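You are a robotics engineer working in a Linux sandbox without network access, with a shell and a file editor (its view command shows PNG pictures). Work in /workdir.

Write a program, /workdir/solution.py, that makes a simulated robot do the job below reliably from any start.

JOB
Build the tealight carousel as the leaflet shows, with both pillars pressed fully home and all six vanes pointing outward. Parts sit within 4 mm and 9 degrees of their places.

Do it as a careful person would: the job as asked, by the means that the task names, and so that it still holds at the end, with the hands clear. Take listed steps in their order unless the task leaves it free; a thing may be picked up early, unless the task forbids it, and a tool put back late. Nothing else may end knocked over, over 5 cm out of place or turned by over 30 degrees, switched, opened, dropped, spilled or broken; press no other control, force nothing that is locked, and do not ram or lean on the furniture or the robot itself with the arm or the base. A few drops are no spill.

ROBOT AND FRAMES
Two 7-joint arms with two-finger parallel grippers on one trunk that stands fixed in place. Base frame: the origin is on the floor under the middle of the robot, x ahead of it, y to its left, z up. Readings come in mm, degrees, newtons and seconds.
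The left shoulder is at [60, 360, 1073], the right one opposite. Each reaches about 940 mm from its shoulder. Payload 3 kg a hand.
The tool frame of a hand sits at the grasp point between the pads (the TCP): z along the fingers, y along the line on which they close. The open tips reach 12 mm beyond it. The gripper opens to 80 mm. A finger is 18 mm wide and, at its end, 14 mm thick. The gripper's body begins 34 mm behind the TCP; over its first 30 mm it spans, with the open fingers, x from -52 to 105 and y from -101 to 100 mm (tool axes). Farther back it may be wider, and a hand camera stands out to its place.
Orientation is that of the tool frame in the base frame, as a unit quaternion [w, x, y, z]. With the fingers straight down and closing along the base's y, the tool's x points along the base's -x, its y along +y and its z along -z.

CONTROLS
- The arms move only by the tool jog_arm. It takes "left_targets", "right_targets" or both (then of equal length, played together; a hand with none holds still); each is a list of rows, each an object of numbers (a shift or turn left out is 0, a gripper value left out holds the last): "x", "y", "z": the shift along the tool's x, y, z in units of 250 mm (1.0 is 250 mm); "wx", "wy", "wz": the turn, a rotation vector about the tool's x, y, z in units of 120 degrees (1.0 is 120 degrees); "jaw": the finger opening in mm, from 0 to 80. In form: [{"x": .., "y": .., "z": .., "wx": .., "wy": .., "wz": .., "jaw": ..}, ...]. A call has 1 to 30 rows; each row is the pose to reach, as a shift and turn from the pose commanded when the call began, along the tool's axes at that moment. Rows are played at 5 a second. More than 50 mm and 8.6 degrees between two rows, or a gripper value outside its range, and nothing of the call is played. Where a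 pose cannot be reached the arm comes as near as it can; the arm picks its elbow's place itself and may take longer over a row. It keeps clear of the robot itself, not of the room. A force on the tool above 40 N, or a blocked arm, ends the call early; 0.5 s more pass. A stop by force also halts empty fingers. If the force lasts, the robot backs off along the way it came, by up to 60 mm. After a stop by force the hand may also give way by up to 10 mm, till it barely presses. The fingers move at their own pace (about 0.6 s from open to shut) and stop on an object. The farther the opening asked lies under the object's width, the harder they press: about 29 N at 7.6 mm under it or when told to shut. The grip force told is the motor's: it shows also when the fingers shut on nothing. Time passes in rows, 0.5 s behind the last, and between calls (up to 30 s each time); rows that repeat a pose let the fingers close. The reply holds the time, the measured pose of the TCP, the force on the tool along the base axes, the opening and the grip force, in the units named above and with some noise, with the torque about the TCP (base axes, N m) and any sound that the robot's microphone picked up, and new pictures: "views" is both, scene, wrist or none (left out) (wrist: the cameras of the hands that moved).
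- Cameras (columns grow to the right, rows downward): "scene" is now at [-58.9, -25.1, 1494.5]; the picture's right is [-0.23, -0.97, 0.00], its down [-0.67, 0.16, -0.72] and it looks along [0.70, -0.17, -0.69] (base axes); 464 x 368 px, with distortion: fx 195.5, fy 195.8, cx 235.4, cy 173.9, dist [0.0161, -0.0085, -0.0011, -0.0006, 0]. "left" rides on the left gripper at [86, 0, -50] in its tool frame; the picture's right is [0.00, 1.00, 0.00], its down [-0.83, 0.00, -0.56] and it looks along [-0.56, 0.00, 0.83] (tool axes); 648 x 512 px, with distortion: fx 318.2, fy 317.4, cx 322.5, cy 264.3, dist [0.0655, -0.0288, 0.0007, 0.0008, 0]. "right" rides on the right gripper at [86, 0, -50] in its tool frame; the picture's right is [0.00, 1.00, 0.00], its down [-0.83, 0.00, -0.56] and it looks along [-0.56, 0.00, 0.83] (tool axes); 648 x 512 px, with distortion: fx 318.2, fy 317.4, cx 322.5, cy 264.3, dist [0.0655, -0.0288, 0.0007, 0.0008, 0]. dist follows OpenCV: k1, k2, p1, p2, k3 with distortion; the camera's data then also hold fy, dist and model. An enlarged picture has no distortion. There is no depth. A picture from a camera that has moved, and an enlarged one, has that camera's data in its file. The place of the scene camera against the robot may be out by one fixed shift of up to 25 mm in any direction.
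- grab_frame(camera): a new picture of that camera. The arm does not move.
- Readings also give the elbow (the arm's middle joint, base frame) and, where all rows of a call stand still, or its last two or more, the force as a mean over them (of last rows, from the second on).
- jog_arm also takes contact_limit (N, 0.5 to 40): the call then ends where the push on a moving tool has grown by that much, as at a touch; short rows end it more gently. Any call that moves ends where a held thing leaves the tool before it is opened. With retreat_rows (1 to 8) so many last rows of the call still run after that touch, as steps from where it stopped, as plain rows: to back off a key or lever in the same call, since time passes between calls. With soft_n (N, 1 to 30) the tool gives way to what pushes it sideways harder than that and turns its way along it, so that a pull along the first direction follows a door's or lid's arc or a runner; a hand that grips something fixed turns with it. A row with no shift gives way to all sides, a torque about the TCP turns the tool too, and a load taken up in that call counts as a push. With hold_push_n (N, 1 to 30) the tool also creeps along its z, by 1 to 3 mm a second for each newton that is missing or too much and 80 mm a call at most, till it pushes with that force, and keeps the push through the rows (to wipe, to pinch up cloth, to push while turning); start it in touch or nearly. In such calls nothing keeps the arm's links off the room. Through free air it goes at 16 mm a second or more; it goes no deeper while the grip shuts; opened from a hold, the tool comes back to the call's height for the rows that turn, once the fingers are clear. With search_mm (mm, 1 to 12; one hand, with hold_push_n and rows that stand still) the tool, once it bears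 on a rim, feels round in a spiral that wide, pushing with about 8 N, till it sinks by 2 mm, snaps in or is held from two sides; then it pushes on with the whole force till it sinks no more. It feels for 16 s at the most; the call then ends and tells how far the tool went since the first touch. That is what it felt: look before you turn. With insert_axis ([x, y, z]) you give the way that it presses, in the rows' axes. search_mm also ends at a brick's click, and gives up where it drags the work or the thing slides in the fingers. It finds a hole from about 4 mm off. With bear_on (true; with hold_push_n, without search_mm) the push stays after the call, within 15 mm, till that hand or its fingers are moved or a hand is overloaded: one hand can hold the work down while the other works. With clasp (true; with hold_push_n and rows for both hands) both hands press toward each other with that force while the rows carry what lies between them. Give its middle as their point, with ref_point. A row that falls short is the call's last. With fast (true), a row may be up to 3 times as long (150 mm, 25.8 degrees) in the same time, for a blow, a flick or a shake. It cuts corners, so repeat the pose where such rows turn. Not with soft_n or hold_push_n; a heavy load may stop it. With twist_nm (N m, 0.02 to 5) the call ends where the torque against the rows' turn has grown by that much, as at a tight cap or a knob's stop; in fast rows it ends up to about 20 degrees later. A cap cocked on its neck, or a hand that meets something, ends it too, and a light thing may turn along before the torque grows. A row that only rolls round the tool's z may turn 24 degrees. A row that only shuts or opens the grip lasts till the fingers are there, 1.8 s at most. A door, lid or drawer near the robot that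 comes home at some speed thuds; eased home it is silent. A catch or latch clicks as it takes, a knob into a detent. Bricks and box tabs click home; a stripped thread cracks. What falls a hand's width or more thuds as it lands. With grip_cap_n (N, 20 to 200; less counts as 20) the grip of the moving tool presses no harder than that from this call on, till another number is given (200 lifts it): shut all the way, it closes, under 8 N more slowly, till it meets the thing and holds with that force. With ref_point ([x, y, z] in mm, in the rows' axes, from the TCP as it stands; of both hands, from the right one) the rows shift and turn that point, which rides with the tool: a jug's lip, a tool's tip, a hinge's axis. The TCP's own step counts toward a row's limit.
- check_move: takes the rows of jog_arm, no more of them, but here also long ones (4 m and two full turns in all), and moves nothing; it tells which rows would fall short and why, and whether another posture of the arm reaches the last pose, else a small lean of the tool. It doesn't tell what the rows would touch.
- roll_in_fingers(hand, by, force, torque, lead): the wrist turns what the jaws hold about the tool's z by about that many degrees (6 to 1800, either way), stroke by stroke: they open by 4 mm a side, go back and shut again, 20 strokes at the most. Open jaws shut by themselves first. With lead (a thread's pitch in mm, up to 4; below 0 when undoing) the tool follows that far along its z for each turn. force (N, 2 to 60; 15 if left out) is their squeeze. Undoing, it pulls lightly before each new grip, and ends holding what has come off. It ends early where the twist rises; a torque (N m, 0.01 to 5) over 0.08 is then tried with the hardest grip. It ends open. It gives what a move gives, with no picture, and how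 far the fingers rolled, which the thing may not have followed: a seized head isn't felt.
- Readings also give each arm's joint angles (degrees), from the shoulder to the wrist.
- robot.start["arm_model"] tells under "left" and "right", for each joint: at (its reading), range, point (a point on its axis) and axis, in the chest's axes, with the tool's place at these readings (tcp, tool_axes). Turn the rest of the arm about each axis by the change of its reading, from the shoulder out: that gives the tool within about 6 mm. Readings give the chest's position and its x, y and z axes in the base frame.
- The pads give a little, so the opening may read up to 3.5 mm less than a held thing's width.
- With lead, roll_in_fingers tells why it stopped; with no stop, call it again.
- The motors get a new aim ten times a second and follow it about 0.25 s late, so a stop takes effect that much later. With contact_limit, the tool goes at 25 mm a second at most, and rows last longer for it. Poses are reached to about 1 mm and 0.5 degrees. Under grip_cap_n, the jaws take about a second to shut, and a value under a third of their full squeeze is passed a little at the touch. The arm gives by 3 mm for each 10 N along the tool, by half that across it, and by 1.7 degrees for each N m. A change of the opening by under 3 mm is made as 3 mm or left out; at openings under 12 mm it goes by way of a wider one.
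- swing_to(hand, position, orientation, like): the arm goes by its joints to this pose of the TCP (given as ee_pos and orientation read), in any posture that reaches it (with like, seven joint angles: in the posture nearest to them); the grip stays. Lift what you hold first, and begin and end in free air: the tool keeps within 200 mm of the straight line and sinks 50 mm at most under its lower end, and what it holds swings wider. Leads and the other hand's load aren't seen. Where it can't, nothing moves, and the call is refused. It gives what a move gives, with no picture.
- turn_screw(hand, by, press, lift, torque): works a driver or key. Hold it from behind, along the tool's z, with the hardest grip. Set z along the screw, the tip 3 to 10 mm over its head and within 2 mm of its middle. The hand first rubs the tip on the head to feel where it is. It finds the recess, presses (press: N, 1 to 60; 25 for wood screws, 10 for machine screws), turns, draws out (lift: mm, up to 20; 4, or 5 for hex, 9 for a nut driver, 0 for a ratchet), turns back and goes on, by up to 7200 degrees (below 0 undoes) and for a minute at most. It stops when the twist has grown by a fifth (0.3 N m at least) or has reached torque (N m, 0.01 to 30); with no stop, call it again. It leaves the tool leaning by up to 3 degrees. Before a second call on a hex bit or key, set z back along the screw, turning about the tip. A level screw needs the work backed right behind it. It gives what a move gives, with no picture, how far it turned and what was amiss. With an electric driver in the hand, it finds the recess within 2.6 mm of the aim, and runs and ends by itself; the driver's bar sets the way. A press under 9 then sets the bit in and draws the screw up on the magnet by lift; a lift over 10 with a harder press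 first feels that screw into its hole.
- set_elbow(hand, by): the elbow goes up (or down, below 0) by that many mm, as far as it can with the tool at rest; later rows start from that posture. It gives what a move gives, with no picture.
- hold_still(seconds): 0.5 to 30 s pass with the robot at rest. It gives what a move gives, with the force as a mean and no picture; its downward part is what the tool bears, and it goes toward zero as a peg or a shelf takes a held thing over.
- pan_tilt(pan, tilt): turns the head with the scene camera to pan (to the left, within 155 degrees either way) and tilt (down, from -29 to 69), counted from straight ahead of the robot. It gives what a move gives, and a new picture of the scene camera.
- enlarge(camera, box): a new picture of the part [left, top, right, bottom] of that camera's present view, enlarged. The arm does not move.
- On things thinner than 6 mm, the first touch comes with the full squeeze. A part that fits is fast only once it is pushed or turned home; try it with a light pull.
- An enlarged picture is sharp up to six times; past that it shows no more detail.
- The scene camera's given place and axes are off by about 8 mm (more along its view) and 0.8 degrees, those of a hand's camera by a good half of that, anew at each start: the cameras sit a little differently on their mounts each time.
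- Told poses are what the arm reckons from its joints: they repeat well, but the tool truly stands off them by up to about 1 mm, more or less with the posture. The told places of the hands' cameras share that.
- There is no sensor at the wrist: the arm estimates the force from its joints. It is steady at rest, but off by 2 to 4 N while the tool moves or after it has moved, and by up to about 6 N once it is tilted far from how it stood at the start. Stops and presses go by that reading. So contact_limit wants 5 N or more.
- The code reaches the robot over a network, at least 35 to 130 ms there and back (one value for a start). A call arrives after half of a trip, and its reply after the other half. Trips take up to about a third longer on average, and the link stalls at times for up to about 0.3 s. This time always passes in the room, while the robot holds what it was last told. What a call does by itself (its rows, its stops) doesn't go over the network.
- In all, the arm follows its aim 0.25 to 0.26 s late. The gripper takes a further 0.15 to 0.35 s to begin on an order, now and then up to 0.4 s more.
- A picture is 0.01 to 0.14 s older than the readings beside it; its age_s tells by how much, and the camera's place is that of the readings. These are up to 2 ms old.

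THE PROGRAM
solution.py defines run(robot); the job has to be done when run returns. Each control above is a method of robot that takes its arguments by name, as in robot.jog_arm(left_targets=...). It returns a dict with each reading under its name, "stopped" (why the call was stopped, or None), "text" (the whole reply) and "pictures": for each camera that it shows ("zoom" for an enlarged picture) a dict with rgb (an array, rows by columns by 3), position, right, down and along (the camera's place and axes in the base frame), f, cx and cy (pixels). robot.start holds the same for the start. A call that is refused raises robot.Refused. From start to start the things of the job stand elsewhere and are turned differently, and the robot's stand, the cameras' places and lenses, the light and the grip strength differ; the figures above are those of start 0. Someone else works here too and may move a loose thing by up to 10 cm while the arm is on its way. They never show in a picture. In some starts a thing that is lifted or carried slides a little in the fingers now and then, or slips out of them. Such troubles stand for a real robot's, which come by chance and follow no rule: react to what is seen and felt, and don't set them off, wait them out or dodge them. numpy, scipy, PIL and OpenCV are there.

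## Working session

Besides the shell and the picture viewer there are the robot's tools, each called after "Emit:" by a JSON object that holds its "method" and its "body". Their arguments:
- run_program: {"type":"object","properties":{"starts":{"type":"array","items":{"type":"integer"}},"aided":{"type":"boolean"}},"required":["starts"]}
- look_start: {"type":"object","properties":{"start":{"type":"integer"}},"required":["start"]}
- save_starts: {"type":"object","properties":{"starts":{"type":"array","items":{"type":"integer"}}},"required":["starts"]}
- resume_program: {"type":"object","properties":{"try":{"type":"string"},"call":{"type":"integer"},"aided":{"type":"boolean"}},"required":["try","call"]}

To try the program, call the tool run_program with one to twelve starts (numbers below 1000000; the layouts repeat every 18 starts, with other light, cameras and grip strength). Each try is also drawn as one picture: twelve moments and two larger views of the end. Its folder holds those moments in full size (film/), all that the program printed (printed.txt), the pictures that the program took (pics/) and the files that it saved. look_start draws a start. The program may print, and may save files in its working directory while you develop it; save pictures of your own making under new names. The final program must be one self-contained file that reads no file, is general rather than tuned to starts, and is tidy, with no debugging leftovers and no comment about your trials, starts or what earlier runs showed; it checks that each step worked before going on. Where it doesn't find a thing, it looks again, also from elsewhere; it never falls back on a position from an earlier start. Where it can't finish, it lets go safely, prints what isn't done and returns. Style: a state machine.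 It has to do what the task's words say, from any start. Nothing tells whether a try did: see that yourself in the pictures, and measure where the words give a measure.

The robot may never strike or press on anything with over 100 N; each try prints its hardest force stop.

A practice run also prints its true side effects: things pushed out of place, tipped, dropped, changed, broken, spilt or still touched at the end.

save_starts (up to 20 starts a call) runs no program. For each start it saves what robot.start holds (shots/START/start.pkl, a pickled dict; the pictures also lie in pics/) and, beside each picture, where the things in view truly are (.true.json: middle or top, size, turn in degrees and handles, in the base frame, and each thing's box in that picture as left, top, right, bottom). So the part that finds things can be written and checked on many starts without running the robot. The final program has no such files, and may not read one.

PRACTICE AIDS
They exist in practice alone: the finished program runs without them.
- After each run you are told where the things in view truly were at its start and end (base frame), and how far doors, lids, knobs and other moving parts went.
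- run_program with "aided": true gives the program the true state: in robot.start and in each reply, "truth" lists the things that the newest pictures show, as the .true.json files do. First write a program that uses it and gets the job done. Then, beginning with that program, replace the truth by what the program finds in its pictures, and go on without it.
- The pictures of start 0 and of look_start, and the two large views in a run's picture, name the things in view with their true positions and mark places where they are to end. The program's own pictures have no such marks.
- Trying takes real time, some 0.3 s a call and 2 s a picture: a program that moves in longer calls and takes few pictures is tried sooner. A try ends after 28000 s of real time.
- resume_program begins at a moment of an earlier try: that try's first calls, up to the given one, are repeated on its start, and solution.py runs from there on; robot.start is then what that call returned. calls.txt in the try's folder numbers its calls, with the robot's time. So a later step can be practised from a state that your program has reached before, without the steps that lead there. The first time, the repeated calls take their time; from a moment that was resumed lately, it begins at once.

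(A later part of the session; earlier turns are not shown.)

```bash
cd /workdir && cat src/c_vision.py && cat dev/refit.py
```

```text
# ---------------------------------------------------------------------------------------------------------------------
# Vision: fitting the models to the edges in pictures
# ---------------------------------------------------------------------------------------------------------------------

CONTRAST = np.array([[1 / 3, 1, 0], [1 / 3, -1, 1], [1 / 3, 0, -1]], np.float32) * np.float32([1, 2, 2])
# The support that is granted to a body whose outline is hidden.
UNSEEN = 0.62
KINDRED = {"wood": "warm", "walnut": "warm", "brass": "warm", "white": "grey"}


def ramp(values, low, high):
    return np.clip((values - low) / (high - low), 0, 1)


def chroma(rgb):
    return -np.diff(np.log(rgb + 3), axis=-1)


def colour_shares(rgb, cast):
    """How much each pixel is of each colour, from 0 to 1. The cast is the chroma that the camera gives to the mat."""
    a, b = np.moveaxis(chroma(rgb) - cast, -1, 0)
    red, green = ramp(a - 1.2 * np.maximum(b, 0), 0.3, 0.5), ramp(-a, 0.16, 0.32)
    warm = ramp(a + b, 0.23, 0.39) * (1 - red) * (1 - green)
    walnut = warm * ramp(a - b, 0.04, 0.13)
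    grey = 1 - np.maximum(np.maximum(red, green), warm)
    return {"red": red, "green": green, "warm": warm, "walnut": walnut, "wood": warm - walnut, "grey": grey,
            "brass": warm * ramp(b, 0.37, 0.57), "white": grey * ramp(a, 0.01, 0.045)}


class View:
    """A picture without distortion, with the pose of its camera and the hands as they stood when it was taken."""

    def __init__(self, picture, pose, hand, cast, blockers=()):
        self.rgb = picture["rgb"].astype(np.float32)
        self.focal, self.middle = picture["f"], np.array([picture["cx"], picture["cy"]])
        self.size = np.array(self.rgb.shape[1::-1])
        self.pose, self.hand, self.cast, self.blockers = pose, hand, cast, list(blockers)
        self.pads = None

    def shares(self):
        """The picture's colours, with white and black told from the mat by their brightness."""
        rgb = cv2.GaussianBlur(self.rgb, (0, 0), 1.0 if self.focal > 600 else 0.6)
        shares, light = colour_shares(rgb, self.cast), rgb.mean(2)
        mat = np.median(light[shares["grey"] >= np.percentile(shares["grey"], 80)])
        return dict(shares, white=shares["white"] * (light > 1.12 * mat), black=light < 0.45 * mat, brass=shares["wood"])

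    def project(self, points):
        """Pixels and depths of points of the base frame."""
        local = (points - origin(self.pose)) @ self.pose[:3, :3]
        depth = np.maximum(local[..., 2], 1.0)
        return local[..., :2] / depth[..., None] * self.focal + self.middle, depth

    def shows(self, pixels, border=0):
        return ((pixels >= border) & (pixels <= self.size - 1 - border)).all(-1)


def sample(image, pixels):
    """The image's values at an N x M x 2 array of pixels."""
    return cv2.remap(image, pixels.astype(np.float32), None, cv2.INTER_LINEAR, borderMode=cv2.BORDER_REPLICATE)


def lumps_on_rays(eye, points, bodies):
    """Yields body, lump and where each ray enters and leaves it, for the lumps that come near any of the rays."""
    rays = unit(points - eye)
    for body in bodies:
        if length(np.cross(rays, body.centre - eye)).min() < body.shape.radius:
            back = inverse(body.pose)
            local_eye, local_points = carry(back, eye)[0], carry(back, points)
            local_rays = rays @ body.pose[:3, :3]
            for lump in body.shape.lumps:
                near = length(np.cross(local_rays, lump.centre - local_eye)) < lump.radius
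                if near.any():
                    enter, leave = np.ones(len(points)), np.zeros(len(points))
                    enter[near], leave[near] = lump.crossing(local_eye, local_points[near])
                    yield body, lump, enter, leave


def outline(body, view, scene, count=240):
    """Points on the body's visible outlines, the outward normals of their planes of sight, and their pieces."""
    eye = carry(inverse(body.pose), origin(view.pose))[0]
    pieces = body.shape.pieces
    edges, owners = [], []
    for i, piece in enumerate(pieces):
        sight = eye - piece.edges[:, 0]
        if isinstance(piece, Mark):
            seen = ((sight * piece.must_face).sum(1) > 0) & ((sight * piece.must_not_face).sum(1) < 0)
            seen &= angle(sight, -piece.must_not_face[0]) < (75 if piece.colour == "shade" else 85)
        else:
            seen = (sight[:, None] * piece.edge_normals).sum(-1).prod(1) < 0
        edges.append(piece.edges[seen])
        owners += [i] * seen.sum()
    edges, owners = np.concatenate(edges), np.array(owners, int)
    if not len(edges):
        return edges[:, 0], edges[:, 1], owners
    span = length(np.cross(unit(edges[:, 0] - eye), unit(edges[:, 1] - eye)))
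    span *= np.array([(sum(span[owners == i]) + 1e-6) ** -0.3 for i in range(len(pieces))])[owners]
    at = np.interp((np.arange(count) + 0.5) / count * span.sum(), np.append(0, span.cumsum()), np.arange(len(span) + 1))
    edges, owners = edges[at.astype(int)], owners[at.astype(int)]
    points = edges[:, 0] + (at % 1)[:, None] * (edges[:, 1] - edges[:, 0])
    normals = unit(np.cross(edges[:, 0] - eye, edges[:, 1] - eye))
    inside = np.array([piece.centre for piece in pieces])[owners] - eye
    normals *= -np.sign((normals * inside).sum(1))[:, None]
    colours = body.shape.colours[owners]

    world = carry(body.pose, points)
    keep = view.shows(view.project(world)[0], 6)
    beside = carry(body.pose, points + 0.4 * normals)
    marked = np.array([isinstance(piece, Mark) for piece in pieces])[owners]
    others = [other for other in scene if other is not body] + view.blockers
    for other, lump, enter, leave in lumps_on_rays(origin(view.pose), beside, [body] + others):
        crossed = (leave > enter) & ~(marked & (lump is body.shape.lumps[0]) & (other is body))
        keep &= ~(crossed & (enter < 0.998)) & ~(crossed & (colours == lump.colour) & (other is body))
    return points[keep], normals[keep], owners[keep]


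def edge_candidates(view, points, normals, colours, reach, count=4):
    """For each outline point, the likeliest edges within reach: their planes of sight (camera axes) and scores."""
    pixels, depth = view.project(points)
    across = unit((normals @ view.pose[:3, :3])[:, :2])
    along = across[:, ::-1] * (1, -1)
    wanted = reach * view.focal / np.median(depth)
    pitch = max(1.0, wanted / 24)
    steps = np.arange(-int(wanted / pitch) - 8, int(wanted / pitch) + 9) * pitch
    lines = pixels[:, None] + steps[:, None] * across[:, None]
    rgb = sum(sample(view.rgb, lines + k * pitch * along[:, None]) for k in (-2, -1, 0, 1, 2)) / 5
    tones = rgb @ CONTRAST
    slope = ndimage.gaussian_filter1d(tones, 1.2, axis=1, order=1)
    size = length(slope)
    grain = np.median(size)
    strength = np.maximum(size - grain, 0) / (ndimage.uniform_filter1d(tones[..., 0], 7, axis=1) + 15)
    score = strength / (strength + 0.04) * side_agreement(view, rgb, slope, colours)
    before, after = np.roll(size, 1, 1), np.roll(size, -1, 1)
    score *= (size >= before) & (size > after) & view.shows(lines, 2)
    score[:, :6] = score[:, -6:] = 0
    offset = steps + pitch * 0.5 * (after - before) / np.maximum(2 * size - before - after, 1e-6)
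    best = np.argsort(-score, axis=1)[:, :count]
    score, offset = np.take_along_axis(score, best, 1), np.take_along_axis(offset, best, 1)
    found = pixels[:, None] + np.where(score > 0, offset, 0)[..., None] * across[:, None] - view.middle
    planes = np.dstack([np.repeat(across[:, None], count, 1), -(found * across[:, None]).sum(-1) / view.focal])
    return unit(planes), score


def side_agreement(view, rgb, slope, colours):
    """How well the colours on the two sides of each spot on the lines suit the edge of a piece of its colour."""
    shares = colour_shares(rgb, view.cast)
    agreement = np.ones(rgb.shape[:2])
    for colour in set(colours):
        rows = colours == colour
        if colour in ("shade", "black"):
            agreement[rows] = np.where(slope[rows, :, 0] > 0, 1.0, 0.1)
        elif colour != "metal":
            own = ndimage.uniform_filter1d(shares[colour][rows], 3, axis=1)
            kin = ndimage.uniform_filter1d(shares[KINDRED.get(colour, colour)][rows], 3, axis=1)
            agreement[rows] = (0.15 + 0.85 * np.roll(kin, 3, 1)) * (1 - 0.6 * np.roll(own, -4, 1))
    return agreement


def fit(loose, views, scene, reaches=(3.0, 1.2, 0.6), drift=None, mounts=False):
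    """Moves the loose bodies till their outlines lie on the edges in the views.

    loose maps each body to how far it may be off: along and about the axes of its pivot. drift gives, for each hand,
    how far its pictures may have been taken from their told poses. With mounts, one common correction of each hand's
    camera is found as well. Returns for each body the share of its outline that was found, and these corrections.
    """
    bodies = list(loose)
    hands = sorted({view.hand for view in views}) if mounts else []
    drift = drift or {}
    spreads = [loose[body] for body in bodies] + [(6, 6, 6, 0.8, 0.8, 0.8)] * len(hands)
    spreads += [drift.get(view.hand, 0.2) * np.array([1, 1, 1, 0.15, 0.15, 0.15]) for view in views]
    stiffness = 1 / np.square(np.array(spreads, float).ravel())
    x = np.zeros((len(spreads), 6))
    blocks = [[len(bodies) + len(hands) + j] + [len(bodies) + i for i, hand in enumerate(hands) if hand == view.hand]
              for j, view in enumerate(views)]
    pivots, view_starts = [body.pivot for body in bodies], [view.pose for view in views]
    body_starts = [inverse(body.pivot) @ body.pose for body in bodies]
    for reach in reaches:
        matches = []
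        for (i, body), (j, view) in itertools.product(enumerate(bodies), enumerate(views)):
            if body.shape is OPEN_PADS and body is not view.pads:
                continue
            points, normals, owners = outline(body, view, scene)
            if len(points) > 5:
                world, normals = carry(body.pose, points), normals @ body.pose[:3, :3].T
                colours = body.shape.colours[owners]
                matches.append((i, j, points) + edge_candidates(view, world, normals, colours, reach))
        for width in reach * np.array([0.7, 0.5, 0.35, 0.25, 0.25]):
            curvature, pull = np.diag(stiffness), stiffness * x.ravel()
            found, wanted = np.zeros((2, len(bodies)))
            for i, j, points, planes, scores in matches:
                body, view = bodies[i], views[j]
                world = carry(body.pose, points)
                local = (world - origin(view.pose)) @ view.pose[:3, :3]
                pixel = np.median(local[:, 2]) / view.focal
                errors = (planes * local[:, None]).sum(-1)
                weights = scores / (1 + np.square(errors / max(width, 0.6 * pixel))) ** 2
                rows = np.arange(len(points)), weights.argmax(1)
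                error, weight, plane = errors[rows], weights[rows], planes[rows]
                normal = plane @ view.pose[:3, :3].T @ pivots[i][:3, :3]
                lever = carry(inverse(pivots[i]), world) - x[i, :3]
                of_body = np.hstack([normal, np.radians(np.cross(lever, normal))])
                of_view = -np.hstack([plane, np.radians(np.cross(local, plane))])
                jacobian = np.hstack([of_body] + [of_view] * len(blocks[j]))
                index = (6 * np.array([i] + blocks[j])[:, None] + np.arange(6)).ravel()
                weighted = jacobian.T * weight / np.square(0.3 + 1.5 * pixel)
                curvature[np.ix_(index, index)] += weighted @ jacobian
                pull[index] += weighted @ error
                found[i] += ((np.abs(error) < 0.3 + pixel) * np.minimum(scores[rows] / 0.3, 1)).sum()
                wanted[i] += len(points)
            x -= np.linalg.solve(curvature, pull).reshape(-1, 6)
            for i, body in enumerate(bodies):
                body.move_to(pivots[i] @ nudged(HERE, x[i]) @ body_starts[i], bodies)
            for j, view in enumerate(views):
                view.pose = view_starts[j] @ nudged(HERE, x[blocks[j]].sum(0))
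    for view, pose in zip(views, view_starts):
        view.fitted, view.pose = view.pose, pose
    support = dict(zip(bodies, (found + 20 * UNSEEN) / (wanted + 20)))
    return support, {hand: nudged(HERE, x[len(bodies) + i]) for i, hand in enumerate(hands)}
import glob,pickle,sys
exec('\n\n'.join(open(f).read() for f in sorted(glob.glob('/workdir/src/*.py'))))
np.set_printoptions(precision=1,suppress=True,linewidth=200)
SH={S.name:S for S in list(KIT)+[RACKS,BENCH,SURROUNDINGS]}
def f1(v): return '[' + ' '.join('%.1f' % x for x in np.ravel(v)) + ']'
def load(path,over={},after=False):
    d=pickle.load(open(path,'rb')); S=dict(SH,**over); loose={}
    for n,before,grip,sl,aft in d['loose']:
        b=Body(S[n],aft if after else before); b.grip=grip; loose[b]=sl
    scene=[Body(S[n],p) for n,p in d['scene']]+list(loose); views=[]
    for v in d['views']:
        bl=[Body(hand_shape(round(o),h!=v['hand']),t) for h,t,o in d['hands']]
        views.append(View(dict(rgb=cv2.imdecode(v['jpg'],1),f=v['f'],cx=v['cx'],cy=v['cy']),v['pose'],v['hand'],v['cast'],bl))
    return loose,views,scene,d
def refit(path,over={},after=False,slack={},out=None,reaches=None,times=1):
    loose,views,scene,d=load(path,over,after); before={b:b.pose for b in loose}; piv={b:b.pivot for b in loose}
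    loose={b:slack.get(b.shape.name,s) for b,s in loose.items()}
    for _ in range(times): sup=fit(loose,views,scene,reaches or d['reaches'],d['drift'])[0]
    txt=' | '.join('%s %.2f %s'%(b.shape.name[:4],sup[b],f1(step_between(HERE,inverse(piv[b])@b.pose@inverse(before[b])@piv[b]))) for b in loose)
    if out:
        ims=[]
        for v in views:
            v.pose=v.fitted; im=np.clip(v.rgb[...,::-1]*1.2,0,255).astype('u1').copy()
            for b in loose:
                pts=outline(b,v,scene,200)[0]
                if len(pts):
                    for x,y in v.project(carry(b.pose,pts))[0]: cv2.circle(im,(int(x*16),int(y*16)),8,(255,255,0),-1,cv2.LINE_AA,4)
            ims.append(cv2.resize(im[::-1,::-1],(648,512)))
        cv2.imwrite(out,np.hstack(ims))
    return txt,sup,loose
class Fake:
    Refused=Exception
    def __init__(s,start): s.start=start
def load_sv(path):
    d=pickle.load(open(path,'rb')); cp=d['cp']; b=Builder(Fake(cp['start'])); c=b.cell
    c.fixtures=[Body(S,cp['anchor']) for S in (RACKS,BENCH,SURROUNDINGS)]; c.top=cp['anchor'][2,3]; c.parts=[Body(SH[n],p) for n,p in cp['parts']]
    for s,(i,pr) in zip(b.seats,cp['seats']): s.fill(None if i is None else c.parts[i]); s.pressed=pr
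    views=[]
    for v in d['views']:
        bl=[Body(SH[n] if n in SH else Shape(n,[Lump(x) for x in L]),p) for n,p,L in v['blockers']]
        views.append(View(dict(rgb=cv2.imdecode(v['jpg'],1),f=v['f'],cx=v['cx'],cy=v['cy']),v['pose'],v['hand'],v['cast'],bl))
    for i in d['held']: c.parts[i].grip=HERE; c.right.load=c.parts[i]
    return b,views
def sheet(views,bodies,scene,out='/workdir/pics/m.png',cols=3):
    ims=[]
    for v in views:
        im=np.clip(v.rgb[...,::-1]*1.1,0,255).astype('u1').copy()
        for b in bodies:
            pts=outline(b,v,scene,120)[0]
            if len(pts):
                for x,y in v.project(carry(b.pose,pts))[0]: cv2.circle(im,(int(x*16),int(y*16)),6,(255,255,0),-1,cv2.LINE_AA,4)
        ims.append(cv2.resize(im[::-1,::-1],(648,512)))
    ims+=[ims[0]*0]*(-len(ims)%cols)
    cv2.imwrite(out,np.vstack([np.hstack(ims[i:i+cols]) for i in range(0,len(ims),cols)]))
def load_cp(path):
    cp=pickle.load(open(path,'rb')); b=Builder(Fake(cp['start'])); c=b.cell
    c.fixtures=[Body(S,cp['anchor']) for S in (RACKS,BENCH,SURROUNDINGS)]; c.top=cp['anchor'][2,3]; c.parts=[Body(SH[n],p) for n,p in cp['parts']]
    for s,(i,pr) in zip(b.seats,cp['seats']): s.fill(None if i is None else c.parts[i]); s.pressed=pr
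    return b
```

```bash
cd /workdir && cat src/d_search.py
```

```text
# ---------------------------------------------------------------------------------------------------------------------
# Vision: finding things by their colour
# ---------------------------------------------------------------------------------------------------------------------

ON_TOP, ANY_WAY, FIXED = np.array([1, 1, 0, 0, 0, 1.0]), np.ones(6), np.full(6, 0.01)
SPINNERS = TURNTABLE, HUB


def silhouettes(view, bodies, margin, colours=None):
    """The mask of the bodies' pieces in the view (of these colours only, if given), widened by the margin in mm."""
    mask = np.zeros(view.rgb.shape[:2], np.uint8)
    for body in bodies:
        for piece in body.shape.lumps + list(body.shape.marks):
            if colours is None or piece.colour in colours:
                pixels, depth = view.project(carry(body.pose, piece.corners))
                if depth.min() > 10 and (pixels.max(0) > 0).all() and (pixels.min(0) < view.size).all():
                    hull = cv2.convexHull(pixels.round().astype(np.int32))
                    cv2.fillConvexPoly(mask, hull, 1)
                    cv2.polylines(mask, [hull], True, 1, int(2 * margin * view.focal / depth.mean()) + 1)
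    return mask > 0


class Evidence:
    """Where a view shows a shape's colours that the known bodies don't account for."""

    def __init__(self, view, shape, known, margin=2.0):
        self.view, self.maps = view, {}
        hidden = silhouettes(view, view.blockers, 2.0)
        covered = silhouettes(view, [body for body in known if body.shape.pieces], margin) | (view.shares["grey"] < 0.5)
        for colour in shape.dots:
            alike = ("wood", "walnut", "brass") if KINDRED.get(colour) == "warm" else (colour,)
            explained = silhouettes(view, known, margin, alike) & (view.shares[KINDRED.get(colour, colour)] > 0.3)
            own = (view.shares[colour] > 0.45) & ~explained & ~hidden
            floor = np.where(covered, -0.3, -0.3 if colour == "white" else -1.0)
            floor[explained | hidden] = 0
            away = cv2.distanceTransform((~own).astype(np.uint8), cv2.DIST_L2, 3) / view.focal
            self.maps[colour] = np.dstack([np.minimum(away, 1), floor]).astype(np.float32)

    def rate(self, points, colour, blur):
        """1 for points on the colour, -1 for points more than blur off it, and 0 where the view can't tell."""
        pixels, depth = self.view.project(points)
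        away, floor = np.moveaxis(sample(self.maps[colour], pixels), -1, 0)
        shown = self.view.shows(pixels) & (depth > 20)
        value = np.maximum(1 - 2 * away * depth / blur, floor) * shown
        return value, shown * np.where(value == 0, 0.4, 1)


def rating(shape, poses, evidence, blur=2.0):
    """How well the shape at each pose agrees with the colours in the views, from -1 to 1."""
    total, seen, count = 0, 0, 0
    for colour, dots in shape.dots.items():
        points = carry(poses, dots).astype(np.float32)
        count += len(dots)
        for source in evidence:
            value, shown = source.rate(points, colour, blur)
            total, seen = total + value.sum(1), seen + shown.sum(1)
    return total / np.maximum(seen, 0.6 * count * min(3, len(evidence)))


def improved(shape, poses, freedom, evidence, edge, start=8.0, keep=40):
    """The best of the poses, with their ratings, after a random descent. The edge is a point on the table's front edge."""
    scale = freedom * ([0.6] * 3 + [36 / shape.radius] * 3)
    for i, size in enumerate(np.geomspace(start, 0.4, 14)):
        corners = carry(poses, shape.corners[::3]) - edge
        sunk = np.minimum(corners[..., 0], -corners[..., 2]).max(1)
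        scores = rating(shape, poses, evidence, 1.5 * size + 1) - 0.05 * np.maximum(sunk - 1, 0)
        best = scores.reshape(6, -1).argmax(0) * keep + np.arange(keep) if i else np.arange(len(poses))
        best = best[np.argsort(-scores[best])][:keep if size > start / 3 else 12]
        leaders, scores, keep = poses[best], scores[best], len(best)
        steps = RANDOM.normal(size=(6 * keep, 6)) * scale * size
        steps[:keep] = 0
        poses = nudged(np.tile(leaders @ shift(shape.centre), (6, 1, 1)), steps) @ shift(-shape.centre)
    return leaders, scores


def onto_colour(shape, colour, poses, evidence, area):
    """The poses shifted sideways so that the shape covers spots of its colour within the area."""
    dots = shape.dots[colour]
    anchors = carry(poses, dots)[np.arange(len(poses)), RANDOM.integers(len(dots), size=len(poses))]
    low, high = area
    pitch = max(2.0, np.sqrt(np.prod(high - low) / 16000))
    grid = np.stack(np.meshgrid(np.arange(low[0], high[0], pitch), np.arange(low[1], high[1], pitch)), -1)
    levels, which = np.unique(np.round(anchors[:, 2] / 8) * 8, return_inverse=True)
    offsets = np.zeros_like(anchors)
    for k, level in enumerate(levels):
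        spots = np.dstack([grid, np.full(grid.shape[:2], level)])
        value, shown = np.sum([source.rate(spots, colour, 8.0) for source in evidence], 0)
        odds = np.maximum(value / np.maximum(shown, 0.6 * min(3, len(evidence))), 0).ravel() ** 4 + 1e-12
        rows = which == k
        picked = grid.reshape(-1, 2)[RANDOM.choice(len(odds), rows.sum(), p=odds / odds.sum())]
        offsets[rows, :2] = picked - anchors[rows, :2]
    return shift(offsets) @ poses


def spun(shape, pose, views):
    """The pose turned about the shape's own axis so that its holes lie on the darkest spots."""
    poses = pose @ about(Z, np.arange(-180 / shape.symmetry, 180 / shape.symmetry, 1.5))
    contrast = np.zeros(len(poses))
    for view in views:
        light = np.log(cv2.GaussianBlur(view.rgb.mean(2), (0, 0), 1.0) + 10)
        for mark in shape.marks:
            rim = mark.corners - mark.centre
            inner, outer = (view.project(carry(poses, mark.centre + rim * k))[0] for k in (0.6, 1.6))
            step = np.median(sample(light, outer), 1) - sample(light, inner).mean(1)
            contrast += np.clip(step, -0.3, 0.6) * view.shows(outer).all(1)
    return poses[contrast.argmax()]


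class Find(namedtuple("Find", "pose colour edges doubt")):
    """A pose, how well the colours and the edges agree with it, and how unlikely it was beforehand."""

    @property
    def score(self):
        return self.colour + self.edges - self.doubt


def on_edges(shape, pose, views, evidence, known, slack, doubt=0.0, drift=None):
    body = Body(shape, pose)
    if shape in (BASE, TURNTABLE, HUB):
        fit({body: slack}, views, known, (4.0, 2.0), drift)
        body.pose = spun(shape, body.pose, views)
    support = fit({body: slack}, views, known, (4.0, 2.0, 1.0), drift)[0][body]
    doubt += any(other.shape is shape and length(other.centre - body.centre) < 8 for other in known if shape is not RACKS)
    return Find(body.pose, rating(shape, body.pose[None], evidence)[0], support, doubt)


def catch_up(body, slack, views, scene, drift):
    """Moves the body to where it fits clearly better, in case it has slipped or spun farther than one fit reaches."""
    start, pivot, finds = body.pose, body.pivot, []
    steps = RANDOM.uniform(-1, 1, (48, 6)) * np.linspace(1.5, 8, 48)[:, None] * slack * (np.array(slack) >= 1)
    if body.grip is not None:
        steps = np.vstack([np.outer(np.arange(6, 31, 6), (-pivot[2, 0], 0, -pivot[2, 2], 0, 0, 0)), steps])
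    if body.seat and body.shape in SPINNERS:
        most = 180 if body.markers else 180 / body.shape.symmetry
        steps = np.outer(sorted(np.arange(6 - most, most, 12), key=abs), (0, 0, 0, 0, 0, 1))
    for count, step in enumerate(np.vstack([np.zeros(6), steps])):
        body.move_to(pivot @ nudged(HERE, step) @ inverse(pivot) @ start)
        support = fit({body: np.multiply(slack, 2)}, views, scene, (4.0, 1.5, 0.8), drift)[0][body]
        if body.markers:
            markers = {Body(marker.shape, marker.pose): (1, 1, 1, 2, 2, 2) for marker in body.markers}
            others = [other for other in scene if other not in body.markers] + list(markers)
            support = (support + np.mean(list(fit(markers, views, others, (4.0, 1.5), drift)[0].values()))) / 2
        finds.append((support - 0.05 * (count > 0), body.pose if count else start))
        if max(find[0] for find in finds) > (0.55 if body.shape is BASE else 0.78):
            break
    body.move_to(max(finds, key=lambda find: find[0])[1])


def camera_error(bodies, views, scene, offsets):
    """The correction of the views' camera, near one of the offsets, that lays the bodies' outlines on the edges."""
    told, tries = [view.pose for view in views], []
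    for offset in offsets:
        for view, pose in zip(views, told):
            view.pose = pose @ shift(offset)
        support, errors = fit(dict.fromkeys(bodies, FIXED), views, scene, (4.0, 2.0, 1.0), mounts=True)
        tries.append((np.mean(list(support.values())) - length(offset) / 500, shift(offset) @ errors[views[0].hand]))
    error = max(tries, key=lambda tried: tried[0])[1]
    for view, pose in zip(views, told):
        view.pose = pose @ error
    return error


def search(shape, views, known, area, racks, count=900):
    """The likeliest pose of one more thing of this shape: in the racks, or on their table within the area."""
    evidence, top = [Evidence(view, shape, known) for view in views], racks[2, 3]
    rests = [(rest, ON_TOP, 0.0) for rest in shape.usual]
    if shape.fallen:
        poses = np.array(shape.usual + shape.fallen)[RANDOM.integers(len(shape.usual + shape.fallen), size=count)]
        askew = shape.grounded(turn(RANDOM.normal(size=(count, 3)) * 20) @ poses)
        rests += [(rest, ON_TOP, 0.12) for rest in shape.fallen]
        rests += [(shift(np.outer(RANDOM.choice([-10, 0, 0, 10, BASE_TOP], count), Z)) @ askew, ANY_WAY, 0.18)]
    spins = about(Z, RANDOM.uniform(-1, 1, count) * (5 if shape is RACKS else 180))
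    poses = np.concatenate([shift(top * Z) @ spins @ rest for rest, _, _ in rests])
    colours = list(shape.dots)[:2 if shape is TURNTABLE else 1]
    for i, colour in enumerate(colours):
        poses[i::len(colours)] = onto_colour(shape, colour, poses[i::len(colours)], evidence, area)
    groups = np.split(poses, len(rests))
    if shape.racked:
        groups, rests = groups + [racks @ np.array(shape.racked)], rests + [(None, ON_TOP, 0.0)]
    leaders = []
    for poses, (_, freedom, doubt) in zip(groups, rests):
        poses, scores = improved(shape, poses, freedom, evidence, carry(racks, FRONT * X)[0])
        slack = (3, 3, 1, 1.5, 1.5, 8) if freedom is ON_TOP else (3, 3, 3, 8, 8, 8)
        others = np.flatnonzero(length(origin(poses) - origin(poses[0])) > 10)
        leaders += [(scores[i] - doubt, poses[i], slack, doubt) for i in [0, *others[:1]]]
    leaders.sort(key=lambda leader: -leader[0])
    finds = [on_edges(shape, pose, views, evidence, known, slack, doubt)
             for score, pose, slack, doubt in leaders[:6] if score > leaders[0][0] - 0.3]
    for find in sorted(finds, key=lambda find: -find.score)[:3] if shape is VANE else ():
        finds += [on_edges(shape, pose, views, evidence, known, (4, 4, 4, 12, 12, 12), max(find.doubt, 0.1))
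                  for pose in (find.pose, find.pose @ VANE_FLIP)]
    return max(finds, key=lambda find: find.score)
```

```bash
cd /workdir && cat src/f_cell.py && cat dev/hook.py
```

```text
# ---------------------------------------------------------------------------------------------------------------------
# The robot at its bench: readings, moves and pictures
# ---------------------------------------------------------------------------------------------------------------------

CAMERA_PLACE = np.array([86.0, 0, -50])
DOWNWARD = frame(-X, Y, -Z)
TRAVEL_GAP = 14.0


class Mishap(Exception):
    """A step didn't work out. The state machine takes stock and tries anew."""


class NoWay(Mishap):
    """A move couldn't be begun."""


def camera_turn(picture):
    return frame(picture["right"], picture["down"], picture["along"])


class Hand:
    """A gripper with its arm and its camera. The sag is how the tool stands off its told pose in the present posture."""

    def __init__(self, name, start):
        self.name = name
        self.arm = Arm(start["arm_model"][name], frame(*start["chest axes"], start["chest position"]))
        self.side = np.sign(self.arm.points[0, 1])
        self.lens = {key: value for key, value in start["pictures"][name].items() if key != "rgb"}
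        self.frame_size = np.array(start["pictures"][name]["rgb"].shape[1::-1])
        self.mount = inverse(self.arm.tool) @ camera_turn(self.lens)
        self.mount[:3, 3] = CAMERA_PLACE
        self.mount_error, self.sag, self.cast = HERE, HERE, np.zeros(2)
        self.load, self.grip_width = None, 0.0
        self.read(start)

    def read(self, reply):
        w, x, y, z = reply[f"{self.name}_orientation"]
        self.reckon(frame(*Rotation.from_quat([x, y, z, w]).as_matrix().T, reply[f"{self.name}_ee_pos"]), self.sag)
        self.posture, self.force = np.array(reply[f"{self.name}_joint angles"]), np.array(reply[f"{self.name}_ft_force"])
        self.opening = reply[f"{self.name}_width"]

    def reckon(self, told, sag):
        self.told, self.sag, self.tool = told, sag, sag @ told
        if self.load:
            self.load.pose = self.tool @ inverse(self.grip)

    def take(self, load):
        """Notes that the hand holds the load where that now is."""
        self.load, self.grip_width, load.grip = load, self.opening, inverse(load.pose) @ self.tool

    def drop(self):
        self.load.grip = self.load = None

    @property
    def grip(self):
        return self.load.grip

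    @property
    def camera(self):
        return self.tool @ self.mount @ self.mount_error

    def bodies(self, camera=True):
        return [Body(hand_shape(round(self.opening), camera), self.tool)] + self.arm.bodies(self.posture)

    def solids(self, postures, openings=None):
        """The arm, the hand and, unless openings are given, the present load, in each posture."""
        tools = self.arm.forward(postures)
        groups = [hand_solids(tools, self.opening if openings is None else openings), self.arm.solids(postures)]
        if self.load and openings is None:
            groups.append(self.load.shape.solids.at(tools @ inverse(self.grip)))
        return joined(groups)

    def window(self, points):
        """The box of the camera's picture that holds the points."""
        local = carry(inverse(self.camera), points)
        plane = np.clip(local[:, :2] / np.maximum(local[:, 2:], 10), -1.1, 1.1)
        plane *= 1 + np.polyval([self.lens["dist"][1], self.lens["dist"][0], 0], np.square(plane).sum(1))[:, None]
        pixels = np.clip(plane * self.lens["f"] + (self.lens["cx"], self.lens["cy"]), 0, self.frame_size)
        size = self.frame_size * np.clip(((np.ptp(pixels, axis=0) + 16) / self.frame_size).max(), 1 / 6, 1)
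        low = np.clip((pixels.min(0) + pixels.max(0) - size) / 2, 0, self.frame_size - size)
        return np.concatenate([low, low + size]).astype(int).tolist()


def effort(a, b):
    return length((a - b) * (2, 2, 1.5, 1.5, 0.8, 0.8, 0.5))


def legs(arm, start, end):
    """The line between two postures, cut into legs of rows that a jog can take."""
    tools = arm.forward(np.linspace(start, end, 41))
    steps = step_between(tools[:-1], tools[1:])
    count = int(40 * max(length(steps[:, :3]).max() / 42, length(steps[:, 3:]).max() / 7.5, effort(start, end) / 1000)) + 1
    rows = np.linspace(start, end, count + 1)[1:]
    return np.array_split(rows, count // 14 + 1) if effort(start, end) > 0.3 else []


def way_stations(arm, ends, count):
    """Postures that may lie on a way between the two ends: above or beside either, or high up between them."""
    near, between = np.repeat(ends, count, 0), ends[0] + RANDOM.uniform(0, 1, (count, 1)) * (ends[1] - ends[0])
    rises = np.tile(np.linspace(40, 280, count), 2)[:, None]
    above = (shift(rises * RANDOM.uniform((-0.4, -0.2, 1), (0, 0.2, 1), (2 * count, 3))
                   - np.outer(RANDOM.choice([0, 0, 70], 2 * count), X)) @ arm.forward(near)
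             @ shift(np.outer(RANDOM.choice([0, 0, 60], 2 * count), -Z)))
    beside = nudged(arm.forward(near), RANDOM.uniform(-1, 1, (2 * count, 6)) * (80, 110, 40, 12, 12, 12)
                    + (-50, 0, 40, 0, 0, 0))
    high = arm.forward(between)
    high[:, :3, 3] = origin(high) * Y + RANDOM.uniform((480, -150, 950), (700, 150, 1200), (count, 3))
    postures, reached = arm.solve(np.concatenate([above, beside, high]), np.concatenate([near, near, between]))
    return postures[reached]


class Cell:
    """The robot, and what it knows of the things around it."""

    def __init__(self, robot):
        self.robot = robot
        self.left, self.right = self.hands = Hand("left", robot.start), Hand("right", robot.start)
        self.fixtures, self.parts, self.top, self.settled = [], [], None, False

    def other(self, hand):
        return self.left if hand is self.right else self.right

    def scene(self, *but):
        return [body for body in self.fixtures + self.parts if body not in but]

    def at_rest(self, *but):
        """What stands or lies on the bench."""
        return self.scene(self.left.load, self.right.load, *but)

    def stands_in_hole(self, part):
        bearers = [body.solids for body in self.at_rest(part) if body.shape in (RACKS, BASE, HUB)]
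        return clearances(part.shape.solids.at(part.pose[None]), joined(bearers)).min() < -3

    def may_be_brushed(self, body):
        """Whether it is a loose, flat part that lies well on the table."""
        return (body.seat is None and body.shape in (TEALIGHT, BEAM, HUB, VANE)
                and carry(body.pose, body.shape.corners)[:, 0].min() > self.fixtures[0].pose[0, 3] + FRONT + 10)

    def lying_on(self, part):
        lifted = part.shape.solids.at(shift(np.outer((4, 10, 16, 24), Z)) @ part.pose)
        return [body for body in self.at_rest(part, *self.fixtures)
                if not body.seat and body.centre[2] > part.centre[2] - 3 and clearances(lifted, body.solids).min() < -1.5]

    def gap(self, hand):
        """How far the hand and its load are from the things at rest and from the other hand."""
        movers = joined([body.solids for body in hand.bodies()[:1] + [hand.load] if body]).at(HERE[None])
        other = self.other(hand)
        return clearances(movers, joined([body.solids for body in self.at_rest()] + [other.solids(other.posture)])).min()

    def call(self, control, **arguments):
        try:
            reply = getattr(self.robot, control)(**arguments)
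        except self.robot.Refused as refusal:
            raise NoWay(f"{control} was refused: {refusal}") from None
        self.settled = control == "hold_still"
        for hand in self.hands:
            hand.read(reply)
        for hand in self.hands:
            slipped_out = f"({hand.name} hand): the held thing left" in (reply["stopped"] or "")
            if hand.load and (slipped_out or hand.opening < 0.6 < hand.grip_width - 0.4):
                self.parts.remove(hand.load)
                hand.drop()
                raise Mishap(f"the {hand.name} hand has lost its load")
        return reply

    def settle(self):
        if not self.settled:
            self.call("hold_still", seconds=0.5)

    def set_jaws(self, hand, opening):
        for _ in range(2):
            self.call("jog_arm", **{f"{hand.name}_targets": [{"jaw": float(opening)}] * 4})
            if hand.opening > opening - 1.5 and (opening == 0 or hand.opening < opening + 3.5):
                break

    def slide(self, hand, goal, stride=20.0, **guards):
        """Moves the tool straight to the goal, by the stride in each row. Returns why it stopped short, if it did."""
        step = step_between(hand.tool, goal)
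        count = min(int(max(length(step[:3]) / stride, length(step[3:]) / 7)) + 1, 29)
        return self.jog(hand, nudged(hand.tool, np.outer([*range(1, count + 1), count], step / count)), **guards)

    def jog(self, hand, tools, **guards):
        rows = step_between(HERE, inverse(hand.tool) @ tools) / np.repeat([250, 120], 3)
        rows = [dict(zip(("x", "y", "z", "wx", "wy", "wz"), row)) for row in rows.tolist()]
        return self.call("jog_arm", **{f"{hand.name}_targets": rows}, **guards)["stopped"]

    def press_down(self, hand, force, pull, rows):
        """Bears down with the force for so many rows, while the tool is shifted sideways by the pull."""
        tools = shift(np.outer(np.linspace(0, 1, rows), pull)) @ hand.tool
        return self.jog(hand, tools, hold_push_n=force, insert_axis=(-Z @ hand.tool[:3, :3]).tolist())

    def slide_freely(self, hand, goal, stride=20.0, **guards):
        stopped = self.slide(hand, goal, stride, **guards)
        if length(step_between(hand.tool, goal)) > (2.5 if stopped else 6):
            raise Mishap(f"the {hand.name} hand was held up: {stopped}")

    def clear_posture(self, hand, tool):
        """A posture with the tool at this pose, or above it where that is too near to things; None if there is none."""
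        postures, usable = hand.arm.solve(shift(np.outer((0, 50, 100, 160, 220), Z)) @ tool)
        for body in self.at_rest():
            usable &= clearances(hand.solids(postures), body.solids, 25.0).min(1) >= 25
        return postures[usable.argmax()] if usable.any() else None

    def park(self, hand):
        posture = self.clear_posture(hand, shift((610 if hand.load else 540, hand.side * 440, 1060)) @ DOWNWARD)
        if posture is not None:
            self.follow(hand, self.way(hand, posture))

    def travel(self, hand, posture, *further):
        """Brings the arm into the posture. The other one, if empty, makes room for that and for the further postures."""
        other = self.other(hand)
        gap = clearances(hand.solids(np.array([posture, *further])), other.solids(other.posture), 30.0).min()
        if gap < 25 and not other.load:
            self.park(other)
        elif gap < 0:
            raise NoWay(f"the {other.name} hand is in the way")
        try:
            way = self.way(hand, posture)
        except NoWay:
            if other.load:
                raise
            self.park(other)
            way = self.way(hand, posture)
        self.follow(hand, way)

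    def try_travel(self, hand, posture):
        try:
            self.travel(hand, posture)
        except NoWay:
            return False
        return True

    def follow(self, hand, way):
        """Jogs the tool along the legs of the way. A swing may take any detour, so it only mends the arm's posture."""
        for leg in way:
            hand.reckon(hand.told, HERE)
            tools = hand.arm.forward(leg)
            stopped = self.jog(hand, tools)
            if not stopped and hand.arm.apart(hand.posture, leg[-1]) > 25:
                stopped = self.swing(hand, leg[-1])
            if stopped or length(step_between(tools[-1], hand.tool)) > 8:
                raise Mishap(f"the {hand.name} arm was held up: {stopped}")

    def swing(self, hand, posture):
        tool = hand.arm.forward(posture)
        orientation = np.roll(Rotation.from_matrix(tool[:3, :3]).as_quat(), 1)
        with contextlib.suppress(NoWay):
            return self.call("swing_to", hand=hand.name, position=origin(tool).tolist(), orientation=orientation.tolist(),
                             like=posture.tolist())["stopped"]

    def way(self, hand, goal):
        """The legs of a short way to the goal that keeps the travel gap, or what gap its ends have."""
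        arm, other = hand.arm, self.other(hand)
        others = joined([body.solids for body in self.at_rest()] + [other.solids(other.posture)])
        ends = np.array([arm.solve(hand.told[None], hand.posture[None])[0][0], goal])
        needed = clearances(hand.solids(ends), others, TRAVEL_GAP).min(0) - 1.5
        front = min(self.fixtures[0].pose[0, 3] + FRONT + 30 if hand.load else 0,
                    origin(arm.forward(ends))[:, 0].min() - 5)

        def clear(postures):
            over_bench = origin(arm.forward(postures))[:, 0] > front
            return over_bench & (clearances(hand.solids(postures), others, TRAVEL_GAP) >= needed).all(1)

        def passable(a, b):
            return clear(np.linspace(a, b, int(effort(a, b) / 2.5) + 3)).all()

        if passable(*ends):
            return legs(arm, *ends)
        for count in (6, 10, 16, 24):
            stops = way_stations(arm, ends, count)
            stops = np.concatenate([ends, stops[clear(stops)]])
            i, j = np.triu_indices(len(stops), 1)
            for share in (0.5, 0.2, 0.8):
                hopeful = clear(stops[i] + share * (stops[j] - stops[i]))
                i, j = i[hopeful], j[hopeful]
            costs = np.zeros((len(stops), len(stops)))
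            costs[i, j] = costs[j, i] = effort(stops[i], stops[j]) + 12
            for _ in range(60):
                onward = csgraph.dijkstra(costs, indices=1, return_predecessors=True)[1]
                path = [0]
                while onward[path[-1]] >= 0:
                    path.append(onward[path[-1]])
                blocked = [(i, j) for i, j in itertools.pairwise(path) if not passable(stops[i], stops[j])]
                if not blocked:
                    break
                for i, j in blocked:
                    costs[i, j] = costs[j, i] = 0
            if len(path) > 1 and not blocked:
                return [leg for i, j in itertools.pairwise(path) for leg in legs(arm, stops[i], stops[j])]
        raise NoWay(f"no free way for the {hand.name} arm")

    def look(self, hand, points=None):
        """A picture from the hand's camera, enlarged to these points if any are given."""
        self.settle()
        box_ = [0, 0, *hand.frame_size.tolist()] if points is None else hand.window(points)
        picture = self.robot.enlarge(camera=hand.name, box=box_)["pictures"]["zoom"]
        # The picture's axes tell the tool's orientation more finely than the readings do.
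        hand.reckon(frame(*hand.mount[:3, :3] @ camera_turn(picture)[:3, :3].T, origin(hand.told)), hand.sag)
        return View(picture, hand.camera, hand.name, hand.cast, hand.bodies(False)[:1] + self.other(hand).bodies())
# ---- dev hook: log, overlays, checkpoints ----
import pickle, time, os, base64
np.set_printoptions(precision=1, suppress=True, linewidth=220)
class DEV: most = 0; calls = 0; n = 0; t = 0; b = None; stop = None; resume = None; pics = True; t0 = time.time(); cpu = 0
def f1(v): return '[' + ' '.join('%.1f' % x for x in np.ravel(v)) + ']'
_print = print
def log(*a):
    with open('log.txt', 'a') as f: _print('%3d %4.0fs' % (DEV.calls, DEV.t), *a, file=f)
def print(*a):
    _print(DEV.calls, *a)
    with open('log.txt', 'a') as f: _print(*a, file=f)
class Proxy:
    def __init__(s, r): s._r = r; s.start = r.start; s.Refused = r.Refused
    def __getattr__(s, name):
        def f(**k):
            try: rep = getattr(s._r, name)(**k)
            except s.Refused as e:
                log('   REFUSED', name, str(e)[:120], {a: np.round(b, 2).tolist() for a, b in k.items() if a in ('position', 'orientation', 'like')}, [(h.name, f1(h.posture)) for h in DEV.b.cell.hands]); raise
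            DEV.calls += 1; dt = rep.get('t', DEV.t) - DEV.t; DEV.t = rep.get('t', DEV.t)
            if name == 'swing_to':
                c = DEV.b.cell; h = getattr(c, k['hand']); got = np.array(rep[k['hand'] + '_joint angles'])
                if np.abs(got - k['like']).max() > 4: log('   POSTURE', h.name, 'off', f1(got - k['like']))
                with open('swings.pkl', 'ab') as f_: pickle.dump(dict(call=DEV.calls, hand=h.name, a=h.posture, like=np.array(k['like']), b=got, dt=time.process_time() - DEV.cpu, t=dt, stopped=rep['stopped'], sound=rep['text'][-400:],
                    hands=[(x.posture, x.opening, x.load and x.load.shape.name, x.load and x.grip) for x in c.hands], parts=[(p.shape.name, p.pose) for p in c.at_rest()]), f_)
            DEV.cpu = time.process_time()
            for l in rep['text'].split('\n'):
                if 'leant' in l or 'fell short' in l or 'falls short' in l or 'short of' in l: log('   TEXT', name, l[:160])
            snd = [l for l in rep['text'].split('\n') if 'sound' in l.lower() or 'heard' in l.lower() or 'microphone' in l.lower()]
            if snd: log('   SOUND', name, snd[0][:100])
            if rep.get('stopped'): log('   STOP', name, rep['stopped'][:110].replace('the force on the tool changed by as much as was asked', 'contact').split(';')[0])
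            DEV.last = rep
            return rep
        return f
_fit = fit
def fit(loose, views, scene, reaches=(3.0, 1.2, 0.6), drift=None, mounts=False):
    before = {b: b.pose for b in loose}; piv = {b: b.pivot for b in loose}
    out = _fit(loose, views, scene, reaches, drift, mounts)
    if drift and DEV.b and not isinstance(reaches, tuple):
        DEV.n += 1; s = DEV.b.seat; txt = []
        for b in loose:
            txt.append('%s %.2f %s' % (b.shape.name[:4], out[0][b], f1(step_between(HERE, inverse(piv[b]) @ b.pose @ inverse(before[b]) @ piv[b]))))
            if s and b.shape is s.shape and length(origin(b.pose) - origin(s.pose())) < 120: txt[-1] += ' misfit ' + f1(s.misfit(b.pose))
        log('   m%03d' % DEV.n, ' | '.join(txt), 'drift', f1(step_between(views[-1].pose, views[-1].fitted)[:3]) if len(views) > 1 else '')
        ims = []
        for v in views:
            keep, v.pose = v.pose, v.fitted; im = np.clip(v.rgb[..., ::-1] * 1.2, 0, 255).astype('u1').copy()
            for b in loose:
                pts = outline(b, v, scene, 300)[0]
                if len(pts):
                    for x, y in v.project(carry(b.pose, pts))[0]: cv2.circle(im, (int(x * 16), int(y * 16)), 9, (255, 255, 0), -1, cv2.LINE_AA, 4)
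            v.pose = keep; im = im[::-1, ::-1].copy(); cv2.putText(im, 'm%d %s' % (DEV.n, v.hand), (4, 18), 0, 0.6, (0, 255, 255), 1); ims.append(cv2.resize(im, (648, 512)))
        cv2.imwrite('m%03d.jpg' % DEV.n, np.hstack(ims), [1, 88])
        if DEV.pics:
            pickle.dump(dict(loose=[(b.shape.name, before[b], b.grip, loose[b], b.pose) for b in loose], scene=[(b.shape.name, b.pose) for b in scene if b not in loose], reaches=reaches, drift=drift,
                views=[dict(jpg=cv2.imencode('.webp', v.rgb.astype('u1'), [cv2.IMWRITE_WEBP_QUALITY, 97])[1], f=v.focal, cx=v.middle[0], cy=v.middle[1], pose=v.pose, hand=v.hand, cast=v.cast) for v in views],
                hands=[(h.name, h.tool, h.opening) for h in DEV.b.cell.hands]), open('m%03d.pkl' % DEV.n, 'wb'))
    return out
_slide = Cell.slide
def slide(self, hand, goal, stride=20.0, **g):
    f0 = hand.force; r = _slide(self, hand, goal, stride, **g); e = step_between(goal, hand.tool)
    if r or length(e) > 1.0 or length(hand.force - f0) > 5 or stride <= 2: log('   slide', hand.name, 'off', f1(e), 'F', f1(f0), f1(hand.force))
    return r
Cell.slide = slide
_follow = Cell.follow
def follow(self, hand, way):
    for leg in way:
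        a = hand.posture; _jog = self.jog
        def jog(h, tools, **k):
            t = DEV.t; r = _jog(h, tools, **k); d = h.arm.apart(h.posture, leg[-1]); e = step_between(tools[-1], h.tool)
            with open('legs.pkl', 'ab') as f_: pickle.dump(dict(call=DEV.calls, hand=h.name, a=a, like=leg[-1], b=h.posture, rows=len(leg), t=DEV.t - t, e=e, d=d), f_)
            if d > 25 or length(e) > 2.5: log('   LEG', h.name, len(leg), 'apart %.0f' % d, f1(a), f1(leg[-1]), 'off', f1(h.posture - leg[-1]), f1(e))
            return r
        self.jog = jog
        try: _follow(self, hand, [leg])
        finally: del self.jog
Cell.follow = follow
def snapshot(b):
    c = b.cell
    return dict(start=DEV.start, hands=[(h.mount_error, h.cast) for h in c.hands], anchor=c.fixtures[0].pose, parts=[(p.shape.name, p.pose) for p in c.parts],
                seats=[(c.parts.index(s.part) if s.part else None, s.pressed) for s in b.seats], calls=DEV.calls, n=DEV.n)
def pack(v): return dict(jpg=cv2.imencode('.webp', v.rgb.astype('u1'), [cv2.IMWRITE_WEBP_QUALITY, 97])[1], f=v.focal, cx=v.middle[0], cy=v.middle[1], pose=v.pose, hand=v.hand, cast=v.cast,
                        blockers=[(b.shape.name, b.pose, [(l.corners) for l in b.shape.lumps]) for b in v.blockers])
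_confirm = Stock.confirm
def confirm(self, views):
    pickle.dump(dict(cp=snapshot(DEV.b), views=[pack(v) for v in views], held=[i for i, p in enumerate(self.cell.parts) if p.grip is not None]), open('sv%03d.pkl' % DEV.calls, 'wb'))
    before = {p: p.pose for p in self.cell.parts}; _confirm(self, views)
    if before: log('   confirm: gone', [(p.shape.name, f1(origin(q))) for p, q in before.items() if p not in self.cell.parts], 'moved', [(p.shape.name, f1(step_between(before[p], p.pose))) for p in self.cell.parts if length(origin(p.pose) - origin(before[p])) > 2])
Stock.confirm = confirm
_register = Stock.register
def register(self, hand, *parts):
    _register(self, hand, *parts); s = DEV.b.seat; at = parts[0].centre if parts else origin(s.pose()) if s else origin(hand.tool)
    log('   sag', hand.name, 'tool', f1(step_between(hand.told, hand.tool)), 'there', f1(carry(hand.sag, at)[0] - at))
Stock.register = register
_search = search
def search(shape, *a, **k):
    f = _search(shape, *a, **k)
    if f.score < 1.1 or DEV.b.stock.surveys > 1: log('   search', shape.name, 'colour %.2f edges %.2f doubt %.2f' % f[1:], f1(origin(f.pose)), 'tilt %.0f' % angle(f.pose[:3, 2], Z))
    return f
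def wrap(name):
    f = getattr(Builder, name)
    def g(self):
        c = self.cell; DEV.b = self; extra = ''
        if name == 'choose' and not any(h.load for h in c.hands):
            pickle.dump(snapshot(self), open('cp%03d.pkl' % DEV.calls, 'wb'))
            if DEV.stop and DEV.stop(self): log('dev stop'); return None
        if name == 'recover' and self.mishaps > DEV.most: log('dev stop: mishaps'); return None
        p = self.plan
        if name == 'approach':
            tool = p.part.pose @ p.approach
            extra = '%s %s cost %.1f at %s tilt %.0f w %.1f skew %s part tilt %.0f' % (p.hand.name, p.part.shape.name, p.cost, f1(origin(tool)), angle(tool[:3, 2], -Z), p.width, f1(rotvec(inverse(p.grip) @ p.approach)), angle(p.part.pose[:3, 2], Z))
        if name == 'drag': extra = '%s %s cost %.1f at %s pull %s' % (p.touch.hand.name, p.touch.part.shape.name, p.cost, f1(origin(p.touch.part.pose @ p.touch.approach)), f1(p.pull))
        if name in ('insert', 'put_down', 'hand_over'): extra = '%s cost %.1f opening %.1f' % (self.hand.name, p.cost, self.hand.opening)
        if name not in ('choose', 'route', 'grasp', 'release'): log(name.upper(), extra)
        try: r = f(self)
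        except Mishap: raise
        except Exception:
            import traceback; log('EXC', traceback.format_exc()); raise
        if name == 'survey': log('   parts', len(c.parts), 'seated', sum(s.part is not None for s in self.seats), 'top %.1f' % c.top, f1(origin(c.fixtures[0].pose)))
        if name == 'finish':
            for q in c.parts: log('  ', q.shape.name, f1(q.centre), 'tilt %.1f yaw %.1f' % (angle(q.pose[:3, 2], Z), heading(q.pose))) if not q.seat or q.shape in (BASE, TURNTABLE, HUB) else 0
        return r
    g.__name__ = name; setattr(Builder, name, g)
for _n in 'survey choose drag square_up approach grasp route put_down hand_over insert release press spin recover finish'.split(): wrap(_n)
def run(robot):
    robot = Proxy(robot); cp = DEV.resume and pickle.loads(base64.b64decode(DEV.resume))
    if cp: robot.start = cp['start']
    DEV.start = {k: v for k, v in robot.start.items() if k not in ('pictures', 'text')}
    DEV.start['pictures'] = {k: dict(p, rgb=np.zeros(p['rgb'].shape[:2] + (0,), 'u1')) for k, p in robot.start['pictures'].items()}
    b = Builder(robot)
    if cp:
        c = b.cell; DEV.calls, DEV.n = cp['calls'], cp['n']; SH = {S.name: S for S in KIT}
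        for h, (m, k) in zip(c.hands, cp['hands']): h.mount_error, h.cast = m, k
        c.fixtures = [Body(S, cp['anchor']) for S in (RACKS, BENCH, SURROUNDINGS)]; c.top = cp['anchor'][2, 3]; c.parts = [Body(SH[n], p) for n, p in cp['parts']]
        for s, (i, pr) in zip(b.seats, cp['seats']): s.fill(None if i is None else c.parts[i]); s.pressed = pr
        c.settle(); b.stock.surveys = 1; real = b.survey
        def first(): b.survey = real; return b.choose
        b.survey = first
    if 'prepare' in globals(): prepare(b)
    b.run(); print('end; real %.0f s, cpu %.0f s, mishaps %d' % (time.time() - DEV.t0, time.process_time(), b.mishaps))
```

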